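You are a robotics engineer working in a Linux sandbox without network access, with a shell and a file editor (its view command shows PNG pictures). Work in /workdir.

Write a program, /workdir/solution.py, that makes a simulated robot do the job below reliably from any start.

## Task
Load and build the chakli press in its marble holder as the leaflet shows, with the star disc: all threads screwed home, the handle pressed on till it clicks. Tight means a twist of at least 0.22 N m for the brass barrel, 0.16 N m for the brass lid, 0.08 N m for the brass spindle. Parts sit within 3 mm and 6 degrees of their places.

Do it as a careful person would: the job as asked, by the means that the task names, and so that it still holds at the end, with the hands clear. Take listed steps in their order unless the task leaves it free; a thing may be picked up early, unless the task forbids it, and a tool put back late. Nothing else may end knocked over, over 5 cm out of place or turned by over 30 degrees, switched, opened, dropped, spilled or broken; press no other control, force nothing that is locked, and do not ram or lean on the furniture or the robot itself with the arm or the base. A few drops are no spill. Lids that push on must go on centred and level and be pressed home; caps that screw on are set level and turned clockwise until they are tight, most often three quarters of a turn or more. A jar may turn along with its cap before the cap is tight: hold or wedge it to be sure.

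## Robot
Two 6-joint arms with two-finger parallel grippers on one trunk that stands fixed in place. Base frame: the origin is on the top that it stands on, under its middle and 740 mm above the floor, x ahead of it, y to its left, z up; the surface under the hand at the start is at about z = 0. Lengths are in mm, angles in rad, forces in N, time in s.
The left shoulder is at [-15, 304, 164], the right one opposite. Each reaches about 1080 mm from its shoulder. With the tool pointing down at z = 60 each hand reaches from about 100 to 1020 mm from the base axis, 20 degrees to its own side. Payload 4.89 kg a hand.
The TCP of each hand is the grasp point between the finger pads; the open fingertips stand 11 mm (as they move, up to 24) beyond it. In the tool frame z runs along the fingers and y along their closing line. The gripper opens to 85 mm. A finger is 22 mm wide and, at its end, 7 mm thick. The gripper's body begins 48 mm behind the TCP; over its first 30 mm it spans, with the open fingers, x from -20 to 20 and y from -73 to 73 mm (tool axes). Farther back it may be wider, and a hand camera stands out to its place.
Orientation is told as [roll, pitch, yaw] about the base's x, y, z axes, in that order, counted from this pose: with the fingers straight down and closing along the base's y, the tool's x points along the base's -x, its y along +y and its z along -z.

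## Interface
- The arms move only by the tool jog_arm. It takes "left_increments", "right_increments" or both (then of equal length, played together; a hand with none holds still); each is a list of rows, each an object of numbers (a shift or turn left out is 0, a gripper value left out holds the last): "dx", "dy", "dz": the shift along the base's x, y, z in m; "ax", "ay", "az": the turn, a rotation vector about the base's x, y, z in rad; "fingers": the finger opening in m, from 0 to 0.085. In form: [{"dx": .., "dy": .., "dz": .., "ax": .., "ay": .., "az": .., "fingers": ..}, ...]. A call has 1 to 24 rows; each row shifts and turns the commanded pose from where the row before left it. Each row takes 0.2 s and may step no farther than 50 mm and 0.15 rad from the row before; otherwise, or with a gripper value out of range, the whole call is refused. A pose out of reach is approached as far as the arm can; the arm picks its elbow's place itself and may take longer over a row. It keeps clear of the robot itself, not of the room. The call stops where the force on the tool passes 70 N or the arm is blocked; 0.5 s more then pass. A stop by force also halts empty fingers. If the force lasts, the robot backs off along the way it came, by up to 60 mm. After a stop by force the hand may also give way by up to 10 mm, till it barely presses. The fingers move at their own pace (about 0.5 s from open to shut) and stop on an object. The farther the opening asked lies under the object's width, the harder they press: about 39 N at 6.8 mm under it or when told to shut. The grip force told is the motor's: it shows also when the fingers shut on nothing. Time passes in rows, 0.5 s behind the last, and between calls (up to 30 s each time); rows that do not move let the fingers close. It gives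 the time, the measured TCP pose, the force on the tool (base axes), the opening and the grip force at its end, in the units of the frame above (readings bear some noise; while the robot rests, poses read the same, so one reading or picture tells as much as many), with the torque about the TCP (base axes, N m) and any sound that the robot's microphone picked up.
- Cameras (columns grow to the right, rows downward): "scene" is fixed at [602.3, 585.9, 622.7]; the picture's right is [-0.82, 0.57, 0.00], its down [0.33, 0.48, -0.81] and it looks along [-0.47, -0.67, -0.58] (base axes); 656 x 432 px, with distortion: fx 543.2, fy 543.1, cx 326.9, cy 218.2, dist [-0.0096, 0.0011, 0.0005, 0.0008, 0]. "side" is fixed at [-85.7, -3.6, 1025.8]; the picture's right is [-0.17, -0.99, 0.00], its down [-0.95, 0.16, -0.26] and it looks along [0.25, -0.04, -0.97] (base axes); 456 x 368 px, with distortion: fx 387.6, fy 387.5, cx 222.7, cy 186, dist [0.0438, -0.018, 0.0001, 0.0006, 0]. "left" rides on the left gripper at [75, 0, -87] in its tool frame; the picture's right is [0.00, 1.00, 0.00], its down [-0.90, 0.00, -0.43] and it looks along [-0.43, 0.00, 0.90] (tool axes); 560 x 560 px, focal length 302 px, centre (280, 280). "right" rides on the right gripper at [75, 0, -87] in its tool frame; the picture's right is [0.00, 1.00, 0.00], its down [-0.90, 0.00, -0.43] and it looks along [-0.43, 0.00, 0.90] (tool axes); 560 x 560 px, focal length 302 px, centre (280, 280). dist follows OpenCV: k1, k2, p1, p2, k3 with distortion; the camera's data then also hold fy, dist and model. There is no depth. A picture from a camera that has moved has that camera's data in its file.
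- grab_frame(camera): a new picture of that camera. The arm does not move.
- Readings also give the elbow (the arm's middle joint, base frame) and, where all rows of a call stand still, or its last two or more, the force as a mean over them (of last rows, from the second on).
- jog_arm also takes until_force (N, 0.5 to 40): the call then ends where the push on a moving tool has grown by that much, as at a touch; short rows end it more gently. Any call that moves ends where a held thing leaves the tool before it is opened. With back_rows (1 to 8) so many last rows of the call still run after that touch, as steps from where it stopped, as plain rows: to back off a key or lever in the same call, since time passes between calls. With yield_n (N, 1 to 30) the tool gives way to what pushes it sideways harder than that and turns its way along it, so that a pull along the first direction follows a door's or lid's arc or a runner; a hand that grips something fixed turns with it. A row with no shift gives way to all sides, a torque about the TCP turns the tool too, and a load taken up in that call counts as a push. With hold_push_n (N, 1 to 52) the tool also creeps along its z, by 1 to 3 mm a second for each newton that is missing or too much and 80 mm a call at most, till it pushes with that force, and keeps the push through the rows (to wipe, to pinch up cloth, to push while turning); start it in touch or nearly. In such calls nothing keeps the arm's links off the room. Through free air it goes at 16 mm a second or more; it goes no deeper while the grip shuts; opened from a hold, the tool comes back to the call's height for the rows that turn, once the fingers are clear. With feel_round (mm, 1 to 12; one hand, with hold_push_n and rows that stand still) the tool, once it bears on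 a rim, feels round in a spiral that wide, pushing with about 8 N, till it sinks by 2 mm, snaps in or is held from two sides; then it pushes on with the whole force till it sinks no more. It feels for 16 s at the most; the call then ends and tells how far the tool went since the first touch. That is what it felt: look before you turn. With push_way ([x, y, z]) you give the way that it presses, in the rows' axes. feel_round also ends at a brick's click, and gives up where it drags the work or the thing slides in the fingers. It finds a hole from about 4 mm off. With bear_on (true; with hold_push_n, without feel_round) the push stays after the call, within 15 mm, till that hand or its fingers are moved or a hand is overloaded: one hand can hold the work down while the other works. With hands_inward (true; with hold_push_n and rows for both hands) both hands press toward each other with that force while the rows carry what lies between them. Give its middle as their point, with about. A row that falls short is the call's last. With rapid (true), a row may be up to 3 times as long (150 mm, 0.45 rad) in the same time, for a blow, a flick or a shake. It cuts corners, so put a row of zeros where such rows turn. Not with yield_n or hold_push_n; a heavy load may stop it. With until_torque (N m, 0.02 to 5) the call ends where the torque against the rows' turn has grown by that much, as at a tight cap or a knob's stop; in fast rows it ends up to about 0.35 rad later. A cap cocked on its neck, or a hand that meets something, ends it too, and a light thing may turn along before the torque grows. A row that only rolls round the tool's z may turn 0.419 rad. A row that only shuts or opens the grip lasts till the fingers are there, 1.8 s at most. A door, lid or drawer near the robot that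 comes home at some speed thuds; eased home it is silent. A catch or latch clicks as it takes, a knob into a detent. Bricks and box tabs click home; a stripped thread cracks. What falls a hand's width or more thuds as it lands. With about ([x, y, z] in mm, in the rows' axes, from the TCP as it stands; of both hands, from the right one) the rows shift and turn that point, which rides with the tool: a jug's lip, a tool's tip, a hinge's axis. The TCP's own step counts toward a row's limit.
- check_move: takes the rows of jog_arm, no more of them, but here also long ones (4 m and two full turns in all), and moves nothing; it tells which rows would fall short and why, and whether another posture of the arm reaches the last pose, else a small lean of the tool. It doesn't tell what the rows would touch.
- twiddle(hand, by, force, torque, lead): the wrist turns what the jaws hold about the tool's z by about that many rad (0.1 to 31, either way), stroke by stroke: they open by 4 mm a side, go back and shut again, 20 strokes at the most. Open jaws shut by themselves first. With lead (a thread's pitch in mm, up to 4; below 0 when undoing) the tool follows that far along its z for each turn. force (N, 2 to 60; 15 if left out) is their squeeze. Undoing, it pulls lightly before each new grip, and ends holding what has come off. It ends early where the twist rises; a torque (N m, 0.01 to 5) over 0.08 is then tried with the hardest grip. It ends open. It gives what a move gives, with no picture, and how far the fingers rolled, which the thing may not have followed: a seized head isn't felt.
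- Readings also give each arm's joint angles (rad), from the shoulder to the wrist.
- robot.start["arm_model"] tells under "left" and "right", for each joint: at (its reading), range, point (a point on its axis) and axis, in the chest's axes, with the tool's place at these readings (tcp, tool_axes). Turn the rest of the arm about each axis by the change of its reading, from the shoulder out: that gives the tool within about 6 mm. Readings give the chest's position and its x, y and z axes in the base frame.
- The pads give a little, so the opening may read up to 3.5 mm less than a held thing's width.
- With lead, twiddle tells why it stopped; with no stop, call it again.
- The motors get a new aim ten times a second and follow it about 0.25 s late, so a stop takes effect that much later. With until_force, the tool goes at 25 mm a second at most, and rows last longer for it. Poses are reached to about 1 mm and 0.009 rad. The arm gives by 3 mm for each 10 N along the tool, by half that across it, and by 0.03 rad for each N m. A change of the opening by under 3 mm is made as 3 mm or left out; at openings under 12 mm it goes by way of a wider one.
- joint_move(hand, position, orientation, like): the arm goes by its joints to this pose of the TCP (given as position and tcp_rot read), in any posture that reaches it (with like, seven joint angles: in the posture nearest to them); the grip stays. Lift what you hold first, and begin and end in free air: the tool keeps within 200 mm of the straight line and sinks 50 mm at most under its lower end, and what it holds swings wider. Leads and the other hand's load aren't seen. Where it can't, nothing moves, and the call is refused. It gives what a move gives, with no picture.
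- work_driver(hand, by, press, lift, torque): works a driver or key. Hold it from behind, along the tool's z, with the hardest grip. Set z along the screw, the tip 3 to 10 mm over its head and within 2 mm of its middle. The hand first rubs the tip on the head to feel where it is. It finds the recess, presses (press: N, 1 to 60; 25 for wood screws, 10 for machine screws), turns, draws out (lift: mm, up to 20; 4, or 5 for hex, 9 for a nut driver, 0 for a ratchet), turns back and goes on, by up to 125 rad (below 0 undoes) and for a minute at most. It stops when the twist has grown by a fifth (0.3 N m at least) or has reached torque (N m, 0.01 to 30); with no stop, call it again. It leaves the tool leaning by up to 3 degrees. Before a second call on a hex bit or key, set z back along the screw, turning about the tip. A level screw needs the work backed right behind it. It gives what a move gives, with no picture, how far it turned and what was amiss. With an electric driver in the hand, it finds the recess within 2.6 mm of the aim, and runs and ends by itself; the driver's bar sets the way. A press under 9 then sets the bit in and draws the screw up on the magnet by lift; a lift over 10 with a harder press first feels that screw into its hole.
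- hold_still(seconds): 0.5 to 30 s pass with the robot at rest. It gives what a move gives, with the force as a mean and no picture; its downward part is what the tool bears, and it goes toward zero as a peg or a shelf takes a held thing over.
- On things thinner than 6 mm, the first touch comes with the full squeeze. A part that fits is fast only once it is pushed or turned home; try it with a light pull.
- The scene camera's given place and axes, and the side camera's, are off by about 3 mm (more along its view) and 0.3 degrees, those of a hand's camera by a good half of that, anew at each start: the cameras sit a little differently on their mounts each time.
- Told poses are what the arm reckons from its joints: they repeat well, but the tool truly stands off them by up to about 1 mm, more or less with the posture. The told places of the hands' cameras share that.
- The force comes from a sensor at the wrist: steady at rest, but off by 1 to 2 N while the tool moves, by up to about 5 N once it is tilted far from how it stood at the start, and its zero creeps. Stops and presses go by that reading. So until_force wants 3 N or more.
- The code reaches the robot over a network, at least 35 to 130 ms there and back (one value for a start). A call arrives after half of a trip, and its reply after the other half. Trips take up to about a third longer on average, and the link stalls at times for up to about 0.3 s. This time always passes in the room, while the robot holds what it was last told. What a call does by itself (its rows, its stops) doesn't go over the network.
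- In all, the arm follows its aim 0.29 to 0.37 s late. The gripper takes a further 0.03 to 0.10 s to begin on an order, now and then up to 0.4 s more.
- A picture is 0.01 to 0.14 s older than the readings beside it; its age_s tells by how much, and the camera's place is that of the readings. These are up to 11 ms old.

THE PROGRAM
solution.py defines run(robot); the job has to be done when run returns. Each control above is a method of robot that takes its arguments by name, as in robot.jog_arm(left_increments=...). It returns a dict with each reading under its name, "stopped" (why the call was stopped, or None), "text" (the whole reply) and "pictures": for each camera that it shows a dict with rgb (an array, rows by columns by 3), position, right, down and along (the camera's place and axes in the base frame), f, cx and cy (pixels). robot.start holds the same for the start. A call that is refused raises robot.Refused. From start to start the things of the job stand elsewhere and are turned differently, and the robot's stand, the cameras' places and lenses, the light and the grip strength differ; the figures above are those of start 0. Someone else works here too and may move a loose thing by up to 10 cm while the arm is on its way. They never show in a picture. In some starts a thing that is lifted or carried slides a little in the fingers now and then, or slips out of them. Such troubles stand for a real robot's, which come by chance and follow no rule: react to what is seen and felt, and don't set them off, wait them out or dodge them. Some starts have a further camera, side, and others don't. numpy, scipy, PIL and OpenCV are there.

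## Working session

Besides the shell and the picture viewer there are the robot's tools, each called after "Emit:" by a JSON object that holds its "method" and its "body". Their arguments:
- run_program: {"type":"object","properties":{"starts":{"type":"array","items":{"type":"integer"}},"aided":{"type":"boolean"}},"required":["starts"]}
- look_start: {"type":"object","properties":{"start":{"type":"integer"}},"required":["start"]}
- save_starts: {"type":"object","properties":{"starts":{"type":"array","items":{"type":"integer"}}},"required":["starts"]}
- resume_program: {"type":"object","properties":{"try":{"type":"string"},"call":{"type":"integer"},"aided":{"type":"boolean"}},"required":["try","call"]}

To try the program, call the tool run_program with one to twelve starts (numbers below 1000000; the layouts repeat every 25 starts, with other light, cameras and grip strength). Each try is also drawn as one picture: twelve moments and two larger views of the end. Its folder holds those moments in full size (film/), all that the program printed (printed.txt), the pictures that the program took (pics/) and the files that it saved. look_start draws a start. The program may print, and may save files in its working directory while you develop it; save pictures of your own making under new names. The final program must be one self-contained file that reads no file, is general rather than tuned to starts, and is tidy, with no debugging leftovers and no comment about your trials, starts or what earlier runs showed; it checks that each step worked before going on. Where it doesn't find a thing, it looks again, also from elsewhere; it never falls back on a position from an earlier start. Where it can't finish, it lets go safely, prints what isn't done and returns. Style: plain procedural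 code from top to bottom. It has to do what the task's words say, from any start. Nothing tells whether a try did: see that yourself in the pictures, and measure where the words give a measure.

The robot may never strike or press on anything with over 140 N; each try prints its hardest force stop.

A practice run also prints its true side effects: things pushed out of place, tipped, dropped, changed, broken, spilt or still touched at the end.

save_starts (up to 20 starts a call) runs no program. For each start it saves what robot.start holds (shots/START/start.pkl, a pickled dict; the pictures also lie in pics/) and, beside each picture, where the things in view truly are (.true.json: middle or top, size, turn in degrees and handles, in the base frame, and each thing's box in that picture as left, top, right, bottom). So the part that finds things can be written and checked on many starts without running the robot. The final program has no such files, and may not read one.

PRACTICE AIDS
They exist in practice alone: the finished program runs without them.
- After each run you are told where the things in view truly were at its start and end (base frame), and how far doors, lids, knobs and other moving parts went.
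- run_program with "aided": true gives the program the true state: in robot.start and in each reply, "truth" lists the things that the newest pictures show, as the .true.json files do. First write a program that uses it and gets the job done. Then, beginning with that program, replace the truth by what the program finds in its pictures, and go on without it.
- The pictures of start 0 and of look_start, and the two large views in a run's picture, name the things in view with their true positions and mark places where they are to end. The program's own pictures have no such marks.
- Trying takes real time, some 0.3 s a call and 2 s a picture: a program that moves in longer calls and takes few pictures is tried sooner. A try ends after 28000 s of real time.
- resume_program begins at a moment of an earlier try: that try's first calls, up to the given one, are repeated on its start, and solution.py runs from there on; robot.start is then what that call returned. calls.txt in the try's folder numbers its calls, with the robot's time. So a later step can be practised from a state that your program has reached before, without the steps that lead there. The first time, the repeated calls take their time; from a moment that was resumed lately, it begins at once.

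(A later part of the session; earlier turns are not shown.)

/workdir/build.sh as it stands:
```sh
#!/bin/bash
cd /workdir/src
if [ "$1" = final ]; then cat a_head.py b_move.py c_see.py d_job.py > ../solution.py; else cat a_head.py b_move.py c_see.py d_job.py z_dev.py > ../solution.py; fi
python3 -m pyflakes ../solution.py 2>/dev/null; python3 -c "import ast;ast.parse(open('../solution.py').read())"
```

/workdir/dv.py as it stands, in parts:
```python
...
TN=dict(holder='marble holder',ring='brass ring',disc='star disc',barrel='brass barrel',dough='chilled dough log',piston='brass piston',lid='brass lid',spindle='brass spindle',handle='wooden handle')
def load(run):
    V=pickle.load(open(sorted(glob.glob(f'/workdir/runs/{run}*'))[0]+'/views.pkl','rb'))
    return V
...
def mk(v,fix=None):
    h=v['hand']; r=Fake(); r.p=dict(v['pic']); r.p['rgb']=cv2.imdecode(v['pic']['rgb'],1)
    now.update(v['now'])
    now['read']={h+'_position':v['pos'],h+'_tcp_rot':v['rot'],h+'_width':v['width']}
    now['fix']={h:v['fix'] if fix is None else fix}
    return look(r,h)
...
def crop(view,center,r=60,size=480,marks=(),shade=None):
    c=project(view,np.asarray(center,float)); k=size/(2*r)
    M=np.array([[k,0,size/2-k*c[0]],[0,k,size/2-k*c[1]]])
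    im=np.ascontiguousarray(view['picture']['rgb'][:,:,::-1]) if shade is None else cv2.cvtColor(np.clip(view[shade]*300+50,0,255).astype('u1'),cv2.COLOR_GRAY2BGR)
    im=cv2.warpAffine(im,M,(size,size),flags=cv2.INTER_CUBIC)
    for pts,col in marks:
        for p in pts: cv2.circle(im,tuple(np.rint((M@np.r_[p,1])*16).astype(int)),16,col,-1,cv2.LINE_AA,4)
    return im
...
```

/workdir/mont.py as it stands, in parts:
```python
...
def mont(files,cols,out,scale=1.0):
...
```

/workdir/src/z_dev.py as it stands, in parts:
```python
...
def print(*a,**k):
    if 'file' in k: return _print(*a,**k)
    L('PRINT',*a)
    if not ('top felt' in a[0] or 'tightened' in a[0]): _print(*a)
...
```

```bash
cd /workdir && cat src/z_dev.py tb.py dv.py ed.py
```

```text
# ================= development logging =================
import pickle, functools, sys, traceback
np.set_printoptions(precision=2, suppress=True, linewidth=220)
TN=dict(holder='marble holder',ring='brass ring',disc='star disc',barrel='brass barrel',dough='chilled dough log',piston='brass piston',lid='brass lid',spindle='brass spindle',handle='wooden handle')
DEV=dict(log=open('log.txt','w'),calls=0,truth={},views=[],depth=0)
def L(*a):
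    print(f"[{DEV['calls']}]"+' '*DEV['depth'],*a,file=DEV['log'],flush=True)
def st(h):
    r=now['read']; return f"p{r[h+'_position']} r{r[h+'_tcp_rot']} F{r[h+'_ft_force']} T{r[h+'_wrist_torque']} w{r[h+'_width']} g{r[h+'_grip_force']}"
def tr(n):
    t=DEV['truth'].get(TN[n]); return None if t is None else (t['centre'],t['yaw'],t['tilt'],t['foot_top_z'])
class Spy:
    def __init__(s,r): s.r=r; s.start=r.start; s.Refused=r.Refused; s.see(r.start)
    def see(s,r):
        for t in r.get('truth') or []:
            o=DEV['truth'].get(t['name'])
            if o and (np.linalg.norm(np.array(o['centre'])-t['centre'])>2.5 or abs(o.get('tilt',0)-t.get('tilt',0))>2) and TN.get(DEV.get('held'))!=t['name']:
                L('!!MOVED',t['name'],o['centre'],o.get('yaw'),'->',t['centre'],t.get('yaw'),t.get('tilt'),t.get('foot_top_z'))
            DEV['truth'][t['name']]=t
    def __getattr__(s,n):
        f=getattr(s.r,n)
        def g(**k):
            DEV['calls']+=1; r=f(**k); s.see(r)
            if n=='check_move' and 'every row' not in r['text']: L('check:',r['text'][:160].replace('\n',' '))
            if 'hardest press' in r['text']:
                t=r['text']; t=t[t.index('hardest press'):].split('\n')[0][:90]
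                if t!=DEV.get('press'): DEV['press']=t; L('PRESS',t)
            if n=='jog_arm':
                h='left' if 'left_increments' in k else 'right'
                if r['stopped'] or r.get('heard') or 'hold_push_n' in k:
                    now['read']=r; L('jog',len(k[h+'_increments']),{a:round(float(b),4) for a,b in k[h+'_increments'][0].items() if abs(b)>1e-5},st(h),str(r['stopped']).split('hand):')[-1][:70],r.get('heard') or '')
            return r
        return g
def trace(name,post):
    f=globals()[name]
    def g(*a,**k):
        DEV['depth']+=1
        try: r=f(*a,**k)
        finally: DEV['depth']-=1
        s=post(r,*a,**k)
        if s: L(name,s)
        return r
    globals()[name]=g
def _look(r,robot,h):
    DEV['views'].append(dict(call=DEV['calls'],hand=h,tag=sys._getframe(2).f_code.co_name,part=DEV.get('part'),pic={**r['picture'],'rgb':cv2.imencode('.jpg',np.asarray(r['picture']['rgb']),[1,97,cv2.IMWRITE_JPEG_SAMPLING_FACTOR,cv2.IMWRITE_JPEG_SAMPLING_FACTOR_444])[1]},pos=now['read'][h+'_position'],rot=now['read'][h+'_tcp_rot'],width=opening(h),fix=now['fix'][h],truth=dict(DEV['truth']),now={k:v for k,v in now.items() if k!='read'}))
def relhold(h,n):
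    t=DEV['truth'].get(TN[n])
    return None if t is None else ((np.array(t['centre'])-tcp(h))@hand_axes(h)-[0,0,PARTS[n]['height']/2],t['tilt'])
def _take(r,robot,h,n):
    DEV['held']=n
    if r: r['foot0']=r['foot'].copy()
    return f"{n} {r and (r['foot'],round(float(yaw_of(r['turn'])),3))} {st(h)} TRUE {relhold(h,n)}"
trace('look',_look)
trace('sightings',lambda r,v,n,*a:f"{n} {[(round(float(s),2),p[:2].round(1).tolist(),round(float(np.degrees(yaw_of(t))),1)) for s,p,t in r[:3]]} TRUE {tr(n)}")
trace('calibrate',lambda r,robot,h:f"{r} {now['fix'][h][:3]} {np.degrees(now['fix'][h][3:])} {now['holder']} TRUE {tr('holder')}")
trace('take',_take)
trace('seen_sag',lambda r,v,h,n,hold,t:f"{n} {r} TRUE {relhold(h,n)}")
def _slide(r,v,h,n,hold):
    t=relhold(h,n); f=hold.setdefault('t0',None)
    note='NOTE slide' if t and (abs(t[0][2]-hold['foot0'][2])>2.2 or t[1]>2 or abs(hold['foot'][2]-hold['foot0'][2])>0.1) else ''
    return f"{r} {note} {n} foot0 {hold['foot0']} foot {hold['foot']} TRUE {t} {st(h)}"
trace('follow_slide',_slide)
trace('find_part',lambda r,robot,h,n:f"{n} {r and (r[0],round(float(np.degrees(yaw_of(r[1]))),1),r[1][:,2])} TRUE {tr(n)}")
trace('aim',lambda r,robot,h,n,v:f"{r} holder {now['holder']} socket {np.degrees(now['socket']):.1f}")
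trace('bring_foot',lambda r,robot,h,hold,goal,yaw:f"{r} miss {held_place(h,hold)[0]-goal}")
trace('sink',lambda r,robot,h,z,**k:f"{r} to {z:.1f} {st(h)}")
trace('set_in',lambda r,robot,h,n,hold,*a:f"{r} foot {held_place(h,hold)[0]}")
trace('regrip',lambda r,robot,h,*a:f"free {r} {st(h)}")
trace('move',lambda r,robot,h,goal,yaw,*a,**k:None if r else f"FAILED {goal} {yaw} {st(h)}")
_fit_part=fit_part
def fit_part(robot,h,n):
    DEV['part']=n; DEV['held']=None; L('=====',n,'t',now['read']['clock'])
    return _fit_part(robot,h,n)
_print=print
def print(*a,**k):
    if 'file' in k: return _print(*a,**k)
    L('PRINT',*a)
    if not ('top felt' in a[0] or 'tightened' in a[0]): _print(*a)
_run=run
def run(robot):
    try: _run(Spy(robot))
    except Exception: traceback.print_exc(); L(traceback.format_exc())
    finally:
        L('END t',now['read']['clock']); pickle.dump(DEV['views'],open('views.pkl','wb'))

def run(robot):
    robot=Spy(robot); now.update(read=robot.start, fix={hand: np.zeros(6) for hand in SIDE}, holder=np.array([175.0, 0.0, 0.0]),top=22, carry=None)
    rng=np.random.default_rng(int(abs(robot.start['truth'][0]['centre'][0]*7+robot.start['truth'][0]['centre'][1])))
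    try:
      for h,names in (('right',('ring','disc','barrel')),('left',('dough','piston','lid','spindle','handle'))):
        hand_over(robot,h); calibrate(robot,h)
        for n in names:
            DEV['part']=n; hold=take(robot,h,n)
            if hold is None: _print(n,'not taken'); continue
            z=max({'barrel':50,'dough':124,'piston':124,'lid':124,'spindle':138,'handle':206}.get(n,110)-hold['foot'][2],135)
            count=int((z-tcp(h)[2])/25)+2; up=[{'dz':(z-tcp(h)[2])/count/1000} for _ in range(count)]
            if rng.random()<0.3:
                up[rng.integers(2,count)]['fingers']=PARTS[n]['gape']/1000; jog(robot,h,up); w='lift'
            else:
                jog(robot,h,up); rows=rows_to(h,np.r_[now['holder'][:2]+[0,75*SIDE[h]*rng.random()],z],SIDE[h]*1.571)
                k=rng.integers(0,len(rows)); rows[k]['fingers']=PARTS[n]['gape']/1000; jog(robot,h,rows); w=f'{k}/{len(rows)}'
            jog(robot,h,[{}]*5)
            for x,y,z in ((160,190,240),(170,20,300)):
                bring_camera_over(robot,h,np.array([x,y*SIDE[h]]),z); wide(robot,h)
            t=DEV['truth'][TN[n]]; _print(n,w,[t[k] for k in t if k not in('name','box','size')])
            c=np.array(t['centre'])
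            if c[0]<330 and abs(c[1])<400 and c[1]*SIDE[h]>-40 and c[2]>0: close_views(robot,h,c)
    finally: pickle.dump(DEV['views'],open('views.pkl','wb'))
def wide(robot,h): look(robot,h)
import pickle,glob,sys
import numpy as np,cv2,mont
exec(open('/workdir/src/a_head.py').read()+open('/workdir/src/b_move.py').read()+open('/workdir/src/c_see.py').read()+open('/workdir/src/d_job.py').read())
np.set_printoptions(precision=2,suppress=True,linewidth=220)
TN=dict(holder='marble holder',ring='brass ring',disc='star disc',barrel='brass barrel',dough='chilled dough log',piston='brass piston',lid='brass lid',spindle='brass spindle',handle='wooden handle')
def load(run):
    V=pickle.load(open(sorted(glob.glob(f'/workdir/runs/{run}*'))[0]+'/views.pkl','rb'))
    return V
class Fake:
    def grab_frame(s,camera): return {'pictures':{camera:s.p}}
def mk(v,fix=None):
    h=v['hand']; r=Fake(); r.p=dict(v['pic']); r.p['rgb']=cv2.imdecode(v['pic']['rgb'],1)
    now.update(v['now'])
    now['read']={h+'_position':v['pos'],h+'_tcp_rot':v['rot'],h+'_width':v['width']}
    now['fix']={h:v['fix'] if fix is None else fix}
    return look(r,h)
def true_pose(v,n):
    t=v['truth'][TN[n]]; return np.r_[t['centre'][:2],t['foot_top_z'][0]],about_z(np.radians(t['yaw']))
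def crop(view,center,r=60,size=480,marks=(),shade=None):
    c=project(view,np.asarray(center,float)); k=size/(2*r)
    M=np.array([[k,0,size/2-k*c[0]],[0,k,size/2-k*c[1]]])
    im=np.ascontiguousarray(view['picture']['rgb'][:,:,::-1]) if shade is None else cv2.cvtColor(np.clip(view[shade]*300+50,0,255).astype('u1'),cv2.COLOR_GRAY2BGR)
    im=cv2.warpAffine(im,M,(size,size),flags=cv2.INTER_CUBIC)
    for pts,col in marks:
        for p in pts: cv2.circle(im,tuple(np.rint((M@np.r_[p,1])*16).astype(int)),16,col,-1,cv2.LINE_AA,4)
    return im
def show_fit(view,name,place,turn,r=60,size=480,shade=None):
    P,n,out,found=edges(view,name,place,turn,2); uv=project(view,P)
    return crop(view,place+turn@[0,0,PARTS[name].get('height',22)/2],r,size,[(uv[::2],(255,0,0)),((uv+n*out[:,None])[found][::2],(0,0,255))],shade)
def sub(s,a,b):
    assert s.count(a)==1,(s.count(a),a)
    return s.replace(a,b)
def cut(s,a,b,new):
    i=s.index(a); j=s.index(b,i+1) if b else len(s)
    return s[:i]+new+s[j:]
def rd(n): return open('/workdir/src/'+n).read()
def wr(n,s): open('/workdir/src/'+n,'w').write(s)
```

```bash
cd /workdir && ./build.sh final && for s in 16 17 8 20; do echo "== $s"; cut -c1-220 runs/030_start$s/printed.txt; done; ls runs/030_start17
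```

```text
== 16
ring lift [[181.0, 265.0, 13.0], -89.0, 0, [4.0, 22.0]]
disc lift [[75.0, 220.0, 15.0], -88.0, 0, [14.0, 16.0]]
barrel 2/5 [[115.0, 188.0, 26.0], -174.0, 90, [-5.0, 58.0]]
dough 3/5 [[172.0, -103.0, 28.0], -96.0, 0, [0.0, 56.0]]
piston 2/5 [[137.0, -148.0, 21.0], -106.0, 19, [2.0, 40.0]]
lid 3/8 [[131.0, -195.0, 16.0], -97.0, 0, [4.0, 28.0]]
spindle 4/8 [[171.0, -123.0, 17.0], 52.0, 98, [-6.0, 40.0]]
handle lift [[50.0, -215.0, 13.0], -94.0, 0, [4.0, 22.0]]
== 17
ring 0/9 [[238.0, 262.0, 13.0], -95.0, 0, [4.0, 22.0]]
disc 0/7 [[123.0, 230.0, 15.0], -98.0, 0, [14.0, 16.0]]
barrel lift [[229.0, 176.0, 47.0], -96.0, 0, [4.0, 89.0]]
dough not taken
piston lift [[187.0, -191.0, 16.0], -103.0, 0, [4.0, 28.0]]
lid not taken
spindle 5/9 [[234.0, -135.0, 17.0], 38.0, 97, [-2.0, 35.0]]
handle lift [[114.0, -230.0, 13.0], -98.0, 0, [4.0, 22.0]]
== 8
ring 9/10 [[153.0, 22.0, 31.0], -90.0, 0, [22.0, 40.0]]
disc 4/8 [[95.0, 120.0, 9.0], -94.0, 22, [0.0, 19.0]]
barrel 2/6 [[178.0, 218.0, 26.0], -2.0, 90, [0.0, 53.0]]
dough 2/4 [[275.0, -98.0, 19.0], -179.0, 90, [-4.0, 42.0]]
piston 1/4 [[115.0, -167.0, 16.0], -75.0, 0, [4.0, 28.0]]
lid 0/7 [[117.0, -267.0, 16.0], -76.0, 0, [4.0, 28.0]]
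spindle lift [[197.0, -262.0, 45.0], -76.0, 0, [4.0, 86.0]]
handle lift [[37.0, -230.0, 13.0], -84.0, 0, [4.0, 22.0]]
== 20
ring 2/7 [[215.0, 230.0, 13.0], -90.0, 0, [4.0, 22.0]]
disc 1/6 [[132.0, 199.0, 11.0], -96.0, 16, [1.0, 20.0]]
barrel 5/6 [[183.0, 58.0, 65.0], -90.0, 0, [22.0, 107.0]]
dough not taken
piston 5/6 [[180.0, -116.0, 12.0], -90.0, 0, [0.0, 24.0]]
lid 4/9 [[185.0, -179.0, 16.0], -89.0, 0, [4.0, 28.0]]
spindle lift [[272.0, -280.0, 45.0], -91.0, 0, [4.0, 86.0]]
handle 2/7 [[127.0, -198.0, 13.0], -90.0, 0, [4.0, 22.0]]
calls.txt
film
film.png
log.txt
pics
printed.txt
solution.py
views.pkl
```

```bash
cd /workdir && grep -n "take dough" runs/030_start17/log.txt runs/030_start20/log.txt | cut -c1-200; awk '/calibrate/{c++} c>=2' runs/030_start17/log.txt | sed -E 's/ r\[[^]]*\]//; s/ T\[[^]]*\]//' | cut -c1-230 | head -60
```

```text
runs/030_start17/log.txt:53:[209] take dough None p[187.5, -192.6, 26.6] r[0.002, 0.005, -1.572] F[0.3, 0.6, -0.1] T[-0.1, 0.04, -0.01] w56.2 g0.0 TRUE (array([  9.27,  84.52, -22.72]), 0)
runs/030_start20/log.txt:51:[214] take dough None p[187.5, -186.0, 26.8] r[0.0, 0.0, -1.576] F[-0.5, 0.1, 0.1] T[-0.01, -0.09, 0.0] w56.9 g0.1 TRUE (array([ -0.44,  85.5 , -22.8 ]), 0)
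[128] calibrate True [-2.32  0.73 -1.94] [ 0.07  0.04 -0.14] [169.58   5.01   0.  ] TRUE ([169.0, 6.0, 11.0], -84.0, 0, [0.0, 22.0])
[133]   sightings dough [(1.0, [185.5, -192.6], 0.0), (1.0, [263.4, -201.0], 0.0), (1.0, [263.3, -201.0], 0.0)] TRUE ([261.0, -200.0, 32.0], -96.0, 0, [4.0, 60.0])
[138]   sightings dough [(1.0, [185.2, -192.2], 0.0), (0.81, [262.1, -200.5], -0.0), (0.81, [262.0, -200.5], -0.0)] TRUE ([261.0, -200.0, 32.0], -96.0, 0, [4.0, 60.0])
[138]  find_part dough (array([ 185.17, -192.15,  -38.73]), 0.0, array([-0.,  0.,  1.])) TRUE ([261.0, -200.0, 32.0], -96.0, 0, [4.0, 60.0])
[143]   jog 8 {'dz': -0.0027} p[185.6, -192.3, 30.5] F[0.3, 0.2, 0.6] w56.2 g0.1  the force on the tool changed by as much as was asked; the commanded  
[143]  sink True to 25.3 p[185.6, -192.3, 30.5] F[0.3, 0.2, 0.6] w56.2 g0.1
[148]   sightings dough [(1.0, [185.4, -192.8], -0.0), (1.0, [263.7, -201.3], 0.0), (1.0, [263.7, -201.3], 0.0)] TRUE ([261.0, -201.0, 32.0], -96.0, 0, [4.0, 60.0])
[153]   sightings dough [(1.0, [185.3, -192.3], 0.0), (0.81, [262.5, -200.8], -0.0), (0.7, [262.8, -200.8], -0.0)] TRUE ([261.0, -201.0, 32.0], -96.0, 0, [4.0, 60.0])
[153]  find_part dough (array([ 185.31, -192.32,  -38.39]), 0.0, array([0., 0., 1.])) TRUE ([261.0, -201.0, 32.0], -96.0, 0, [4.0, 60.0])
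[158]   jog 8 {'dz': -0.0027} p[185.1, -192.6, 29.8] F[0.4, 0.2, 0.5] w56.2 g0.0  the force on the tool changed by as much as was asked; the commanded  
[158]  sink True to 25.6 p[185.1, -192.6, 29.8] F[0.4, 0.2, 0.5] w56.2 g0.0
[163]   sightings dough [(1.0, [185.4, -192.5], -0.0), (1.0, [265.4, -201.2], 0.0), (1.0, [265.4, -201.2], 0.0)] TRUE ([263.0, -201.0, 32.0], -96.0, 0, [4.0, 60.0])
[168]   sightings dough [(1.0, [185.3, -192.4], 0.0), (0.9, [264.1, -200.9], 0.0), (0.77, [264.4, -200.9], 0.0)] TRUE ([263.0, -201.0, 32.0], -96.0, 0, [4.0, 60.0])
[168]  find_part dough (array([ 185.27, -192.38,  -38.  ]), 0.0, array([-0.,  0.,  1.])) TRUE ([263.0, -201.0, 32.0], -96.0, 0, [4.0, 60.0])
[173]  sink False to 26.0 p[185.2, -192.6, 26.0] F[0.0, 0.5, 1.0] w56.2 g0.1
[180]   sightings dough [(1.0, [186.7, -192.7], 0.0), (0.91, [267.4, -201.4], 0.0), (0.91, [267.4, -201.4], 0.0)] TRUE ([265.0, -201.0, 32.0], -96.0, 0, [4.0, 60.0])
[185]   sightings dough [(1.0, [186.2, -192.4], 0.0), (0.96, [265.7, -201.0], -0.0), (0.94, [265.6, -201.0], -0.0)] TRUE ([265.0, -201.0, 32.0], -96.0, 0, [4.0, 60.0])
[185]  find_part dough (array([ 186.21, -192.33,  -38.88]), 0.0, array([-0.,  0.,  1.])) TRUE ([265.0, -201.0, 32.0], -96.0, 0, [4.0, 60.0])
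[190]  sink False to 25.1 p[185.9, -191.7, 24.8] F[0.4, 0.4, 0.8] w57.0 g0.1
[197]   sightings dough [(1.0, [187.4, -192.7], -0.0), (0.9, [268.0, -201.3], 0.0), (0.9, [268.0, -201.3], 0.0)] TRUE ([265.0, -201.0, 32.0], -96.0, 0, [4.0, 60.0])
[202]   sightings dough [(1.0, [187.1, -192.6], 0.0), (0.92, [266.5, -201.0], 0.0), (0.65, [267.0, -201.0], 0.0)] TRUE ([265.0, -201.0, 32.0], -96.0, 0, [4.0, 60.0])
[202]  find_part dough (array([ 187.1 , -192.56,  -39.32]), 0.0, array([-0.,  0.,  1.])) TRUE ([265.0, -201.0, 32.0], -96.0, 0, [4.0, 60.0])
[207]  sink False to 24.7 p[187.0, -192.0, 24.7] F[-0.1, 0.4, 0.9] w55.5 g0.1
[208]  !!MOVED chilled dough log [266.0, -201.0, 32.0] -97.0 -> [272.0, -202.0, 32.0] -97.0 0 [4.0, 60.0]
[208]  !!MOVED brass lid [171.0, -281.0, 16.0] -96.0 -> [181.0, -283.0, 16.0] -97.0 0 [4.0, 28.0]
[208]  !!MOVED brass spindle [251.0, -293.0, 45.0] -96.0 -> [258.0, -295.0, 45.0] -100.0 0 [4.0, 86.0]
[208]  !!MOVED wooden handle [101.0, -231.0, 13.0] -96.0 -> [113.0, -231.0, 13.0] -98.0 0 [4.0, 22.0]
[208]  !!MOVED spindle tray [181.0, -240.0, 13.0] -96.0 -> [189.0, -241.0, 13.0] -97.0 0 [0.0, 26.0]
[209] take dough None p[187.5, -192.6, 26.6] F[0.3, 0.6, -0.1] w56.2 g0.0 TRUE (array([  9.27,  84.52, -22.72]), 0)
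[214]   sightings piston [(1.0, [189.1, -193.0], -0.0), (0.95, [177.5, -263.9], -0.0), (0.95, [177.5, -263.9], -0.0)] TRUE ([187.0, -192.0, 16.0], -98.0, 0, [4.0, 28.0])
[219]   sightings piston [(1.0, [188.2, -192.5], -0.0), (0.65, [273.6, -202.7], 0.0)] TRUE ([187.0, -192.0, 16.0], -98.0, 0, [4.0, 28.0])
[219]  find_part piston (array([ 188.17, -192.5 ,    4.  ]), -0.0, array([0., 0., 1.])) TRUE ([187.0, -192.0, 16.0], -98.0, 0, [4.0, 28.0])
[225]  sink False to 42.0 p[188.4, -191.6, 41.8] F[0.3, 0.2, 0.6] w36.3 g0.1
[227]  seen_sag piston -1.581171261967599 TRUE (array([  0.4 ,  -0.27, -37.9 ]), 0)
[227] take piston (array([  0.85,  -0.  , -37.9 ]), 1.568) p[188.4, -191.5, 41.9] F[0.1, 0.4, 0.6] w15.5 g40.0 TRUE (array([  0.4 ,  -0.27, -37.9 ]), 0)
[244]   sightings lid [(1.0, [183.6, -285.9], -0.0)] TRUE ([181.0, -283.0, 16.0], -97.0, 0, [4.0, 28.0])
[245]   check: left hand would fall short: row 2 (row 2: the arm would meet the other arm; short by 20.0 mm and 0.0 rad; no clear posture reaches the last pose from here; it d
[250]   sightings lid [(1.0, [182.5, -283.3], 0.0)] TRUE ([181.0, -283.0, 16.0], -97.0, 0, [4.0, 28.0])
[250]  find_part lid (array([ 182.49, -283.11,    6.39]), -0.0, array([-0.,  0.,  1.])) TRUE ([181.0, -283.0, 16.0], -97.0, 0, [4.0, 28.0])
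[255]   jog 10 {'dz': -0.0028} p[182.5, -283.9, 43.7] F[0.0, 0.0, 1.2] w67.0 g0.9  the force on the tool changed by as much as was asked; the commanded  
[255]  sink True to 29.4 p[182.5, -283.9, 43.7] F[0.0, 0.0, 1.2] w67.0 g0.9
[260]   sightings lid [(0.99, [183.2, -285.4], 0.0)] TRUE ([181.0, -283.0, 16.0], -97.0, 0, [4.0, 28.0])
[261]   check: left hand would fall short: row 2 (row 2: the arm would meet the other arm; short by 20.0 mm and 0.0 rad; no clear posture reaches the last pose from here; it d
[266]   sightings lid [(1.0, [182.2, -283.4], 0.0)] TRUE ([181.0, -283.0, 16.0], -97.0, 0, [4.0, 28.0])
[266]  find_part lid (array([ 182.24, -283.11,    6.68]), 0.0, array([-0.,  0.,  1.])) TRUE ([181.0, -283.0, 16.0], -97.0, 0, [4.0, 28.0])
[271]   jog 10 {'dz': -0.0028} p[181.9, -284.2, 44.0] F[0.8, 0.3, 1.7] w67.3 g0.5  the force on the tool changed by as much as was asked; the commanded  
[271]  sink True to 29.7 p[181.9, -284.2, 44.0] F[0.8, 0.3, 1.7] w67.3 g0.5
[276]   sightings lid [(1.0, [183.7, -285.2], 0.0)] TRUE ([181.0, -283.0, 16.0], -97.0, 0, [4.0, 28.0])
[277]   check: left hand would fall short: row 2 (row 2: the arm would meet the other arm; short by 18.0 mm and 0.0 rad; no clear posture reaches the last pose from here; it d
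[282]   sightings lid [(1.0, [182.4, -283.2], 0.0)] TRUE ([181.0, -283.0, 16.0], -97.0, 0, [4.0, 28.0])
[282]  find_part lid (array([ 182.45, -282.99,    6.77]), 0.0, array([-0.,  0.,  1.])) TRUE ([181.0, -283.0, 16.0], -97.0, 0, [4.0, 28.0])
[287]   jog 10 {'dz': -0.0028} p[182.1, -283.5, 43.7] F[-0.1, 0.4, 1.7] w67.3 g0.3  the force on the tool changed by as much as was asked; the commanded  
[287]  sink True to 29.8 p[182.1, -283.5, 43.7] F[-0.1, 0.4, 1.7] w67.3 g0.3
[292]   sightings lid [(1.0, [183.5, -286.5], -0.0)] TRUE ([181.0, -283.0, 16.0], -97.0, 0, [4.0, 28.0])
[293]   check: left hand would fall short: row 2 (row 2: the arm would meet the other arm; short by 20.0 mm and 0.0 rad; no clear posture reaches the last pose from here; it d
[298]   sightings lid [(1.0, [182.4, -283.3], 0.0)] TRUE ([181.0, -283.0, 16.0], -97.0, 0, [4.0, 28.0])
[298]  find_part lid (array([ 182.43, -283.16,    6.54]), 0.0, array([-0.,  0.,  1.])) TRUE ([181.0, -283.0, 16.0], -97.0, 0, [4.0, 28.0])
[303]   jog 10 {'dz': -0.0028} p[181.9, -283.2, 43.5] F[0.5, 0.2, 1.9] w67.3 g0.4  the force on the tool changed by as much as was asked; the commanded  
[303]  sink True to 29.5 p[181.9, -283.2, 43.5] F[0.5, 0.2, 1.9] w67.3 g0.4
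[308]   sightings lid [(1.0, [183.4, -286.3], 0.0)] TRUE ([181.0, -283.0, 16.0], -97.0, 0, [4.0, 28.0])
```

```bash
cd /workdir && cat mont.py | head -30; ls runs | tr '\n' ' ' | cut -c1-1500; cat > t9.py <<'E'
from dv import *
V=load('030_start17')
ims=[]
for v in V:
    if v['call'] in range(246,256): 
        print(v['call'],v['tag'],v['pos'],v['rot'])
        ims.append(cv2.imdecode(v['pic']['rgb'],1)[:,:,::-1])
cv2.imwrite('v/a.png',np.hstack(ims))
print({k:(t['centre'],t.get('size'),t['yaw']) for k,t in V[-1]['truth'].items()})
E
python3 t9.py
```

```text
import sys,cv2,numpy as np
def mont(files,cols,out,scale=1.0):
    ims=[cv2.imread(f) if isinstance(f,str) else f for f in files]
    h=max(i.shape[0] for i in ims); w=max(i.shape[1] for i in ims)
    rows=(len(ims)+cols-1)//cols
    M=np.zeros((rows*h,cols*w,3),np.uint8)
    for k,i in enumerate(ims):
        M[(k//cols)*h:(k//cols)*h+i.shape[0],(k%cols)*w:(k%cols)*w+i.shape[1]]=i
    if scale!=1: M=cv2.resize(M,None,fx=scale,fy=scale,interpolation=cv2.INTER_CUBIC if scale>1 else cv2.INTER_AREA)
    cv2.imwrite(out,M)
if __name__=='__main__':
    mont(sys.argv[4:],int(sys.argv[2]),sys.argv[1],float(sys.argv[3]))
003_start0 004_start3 005_start18 006_start0 007_start0 008_start0 009_start0 010_start0 011_start0 012_start0 013_start0 014_start0 015_start0 016_start10 016_start21 016_start3 016_start6 017_start3 018_start3 019_start3 020_start3 021_start3 022_start1 022_start2 022_start3 022_start4 023_start1 024_start11 024_start12 024_start13 024_start14 024_start5 024_start7 024_start8 024_start9 025_start9 026_start9 027_start9 028_start13 028_start2 028_start5 028_start9 029_start12 029_start15 029_start16 029_start17 029_start19 029_start20 029_start22 029_start23 029_start24 029_start5 029_start8 029_start9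 030_start16 030_start17 030_start20 030_start8 
248 close_views [183.8, -334.6, 134.7] [-0.005, 0.0, -1.574]
250 close_views [183.7, -274.8, 134.6] [-0.002, 0.003, -1.574]
254 take [182.1, -283.0, 57.1] [0.0, 0.0, -1.567]Traceback (most recent call last):
  File "/workdir/t9.py", line 9, in <module>
    print({k:(t['centre'],t.get('size'),t['yaw']) for k,t in V[-1]['truth'].items()})
                                        ~^^^^^^^
KeyError: 'yaw'
```

View /workdir/v/a.png

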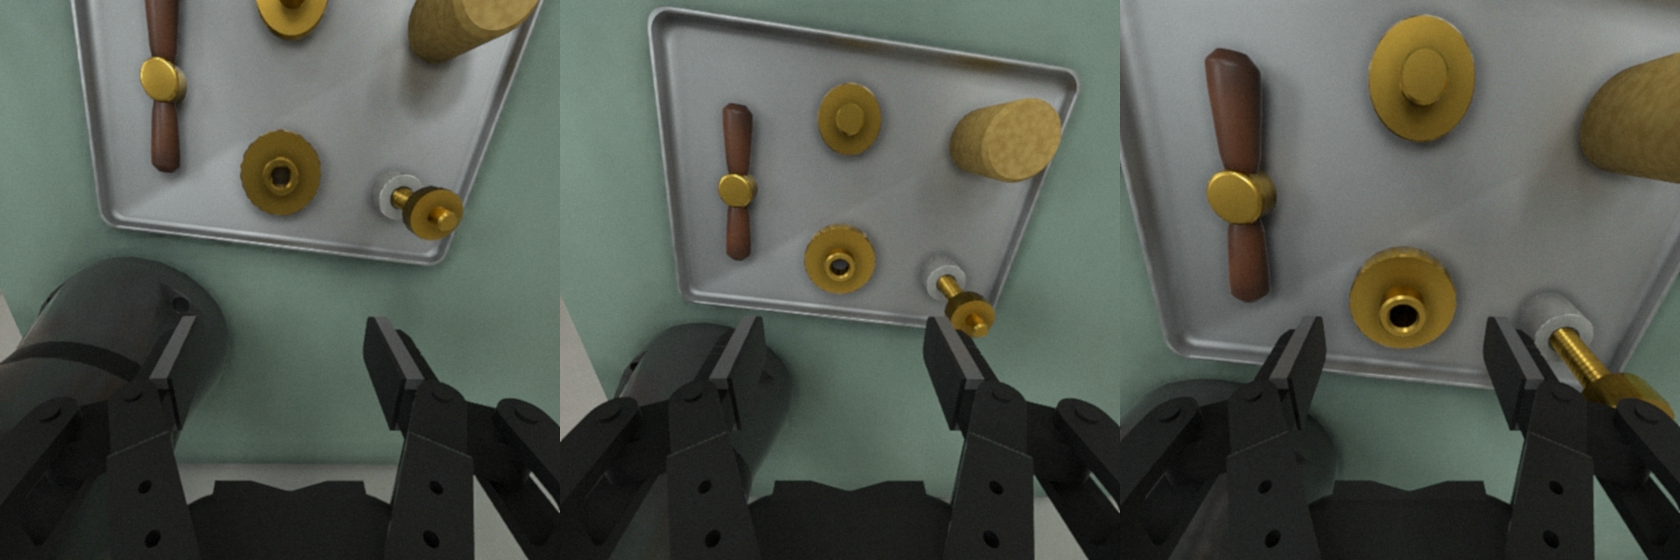

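```bash
cd /workdir && cat > t9.py <<'E'
from dv import *
ims=[]
for s,n in ((16,'barrel'),(8,'barrel'),(8,'dough'),(16,'spindle'),(17,'spindle'),(16,'piston'),(8,'disc'),(20,'disc')):
    V=[v for v in load(f'030_start{s}') if v['part']==n and v['tag']=='close_views']
    v=V[-2]; t=v['truth'][TN[n]]; print(s,n,t)
    ims.append(crop(mk(v),t['centre'],110,400))
mont.mont(ims,4,'v/a.png')
import json
for s in range(0,25,2):
    fs=sorted(glob.glob(f'shots/{s}/pics/*scene*.true.json'))
    if not fs: continue
    T=json.load(open(fs[0])); T=T if isinstance(T,list) else T.get('things',T)
    print(s,[(t['name'],t.get('centre'),t.get('size'),t.get('yaw')) for t in T if 'leaf' in t['name'] or 'holder' in t['name']])
E
python3 t9.py
```

```text
16 barrel {'name': 'brass barrel', 'centre': [115.0, 188.0, 26.0], 'size': [45.0, 45.0, 85.0], 'yaw': -174.0, 'tilt': 90, 'foot_top_z': [-5.0, 58.0]}
8 barrel {'name': 'brass barrel', 'centre': [178.0, 218.0, 26.0], 'size': [45.0, 45.0, 85.0], 'yaw': -2.0, 'tilt': 90, 'foot_top_z': [0.0, 53.0]}
8 dough {'name': 'chilled dough log', 'centre': [275.0, -98.0, 19.0], 'size': [39.0, 39.0, 56.0], 'yaw': -179.0, 'tilt': 90, 'foot_top_z': [-4.0, 42.0]}
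16 spindle {'name': 'brass spindle', 'centre': [171.0, -123.0, 17.0], 'size': [26.0, 26.0, 82.0], 'yaw': 52.0, 'tilt': 98, 'foot_top_z': [-6.0, 40.0]}
17 spindle {'name': 'brass spindle', 'centre': [234.0, -135.0, 17.0], 'size': [26.0, 26.0, 82.0], 'yaw': 38.0, 'tilt': 97, 'foot_top_z': [-2.0, 35.0]}
16 piston {'name': 'brass piston', 'centre': [137.0, -148.0, 21.0], 'size': [39.0, 39.0, 24.0], 'yaw': -106.0, 'tilt': 19, 'foot_top_z': [2.0, 40.0]}
8 disc {'name': 'star disc', 'centre': [95.0, 120.0, 9.0], 'size': [44.0, 44.0, 2.0], 'yaw': -94.0, 'tilt': 22, 'foot_top_z': [0.0, 19.0]}
20 disc {'name': 'star disc', 'centre': [132.0, 199.0, 11.0], 'size': [44.0, 44.0, 2.0], 'yaw': -96.0, 'tilt': 16, 'foot_top_z': [1.0, 20.0]}
0 [('marble holder', [182.0, 2.0, 11.0], [140.0, 140.0, 22.0], -83.0), ('press leaflet', [483.0, -21.0, 133.0], [420.0, 193.0, 265.0], -96.0)]
2 [('marble holder', [173.0, 17.0, 11.0], [140.0, 140.0, 22.0], -101.0), ('press leaflet', [442.0, -11.0, 133.0], [420.0, 193.0, 265.0], -90.0)]
4 [('marble holder', [150.0, -6.0, 11.0], [140.0, 140.0, 22.0], -91.0), ('press leaflet', [411.0, 31.0, 133.0], [420.0, 193.0, 265.0], -86.0)]
6 [('marble holder', [146.0, 22.0, 11.0], [140.0, 140.0, 22.0], -73.0), ('press leaflet', [437.0, -6.0, 133.0], [420.0, 193.0, 265.0], -99.0)]
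8 [('marble holder', [152.0, -25.0, 11.0], [140.0, 140.0, 22.0], -94.0), ('press leaflet', [402.0, 3.0, 133.0], [420.0, 193.0, 265.0], -96.0)]
10 [('marble holder', [182.0, 9.0, 11.0], [140.0, 140.0, 22.0], -70.0), ('press leaflet', [458.0, 7.0, 133.0], [420.0, 193.0, 265.0], -87.0)]
12 [('marble holder', [151.0, -10.0, 11.0], [140.0, 140.0, 22.0], -100.0), ('press leaflet', [421.0, -19.0, 133.0], [420.0, 193.0, 265.0], -85.0)]
14 [('marble holder', [178.0, 9.0, 11.0], [140.0, 140.0, 22.0], -89.0), ('press leaflet', [462.0, 1.0, 133.0], [420.0, 193.0, 265.0], -88.0)]
16 [('marble holder', [151.0, -13.0, 11.0], [140.0, 140.0, 22.0], -72.0), ('press leaflet', [433.0, 8.0, 133.0], [420.0, 193.0, 265.0], -90.0)]
18 [('marble holder', [182.0, -21.0, 11.0], [140.0, 140.0, 22.0], -72.0), ('press leaflet', [480.0, 0.0, 133.0], [420.0, 193.0, 265.0], -86.0)]
20 [('marble holder', [172.0, 21.0, 11.0], [140.0, 140.0, 22.0], -109.0), ('press leaflet', [474.0, 1.0, 133.0], [420.0, 193.0, 265.0], -84.0)]
22 [('marble holder', [147.0, 28.0, 11.0], [140.0, 140.0, 22.0], -107.0), ('press leaflet', [424.0, -17.0, 133.0], [420.0, 193.0, 265.0], -86.0)]
24 [('marble holder', [178.0, 7.0, 11.0], [140.0, 140.0, 22.0], -104.0), ('press leaflet', [458.0, 16.0, 133.0], [420.0, 193.0, 265.0], -87.0)]
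```

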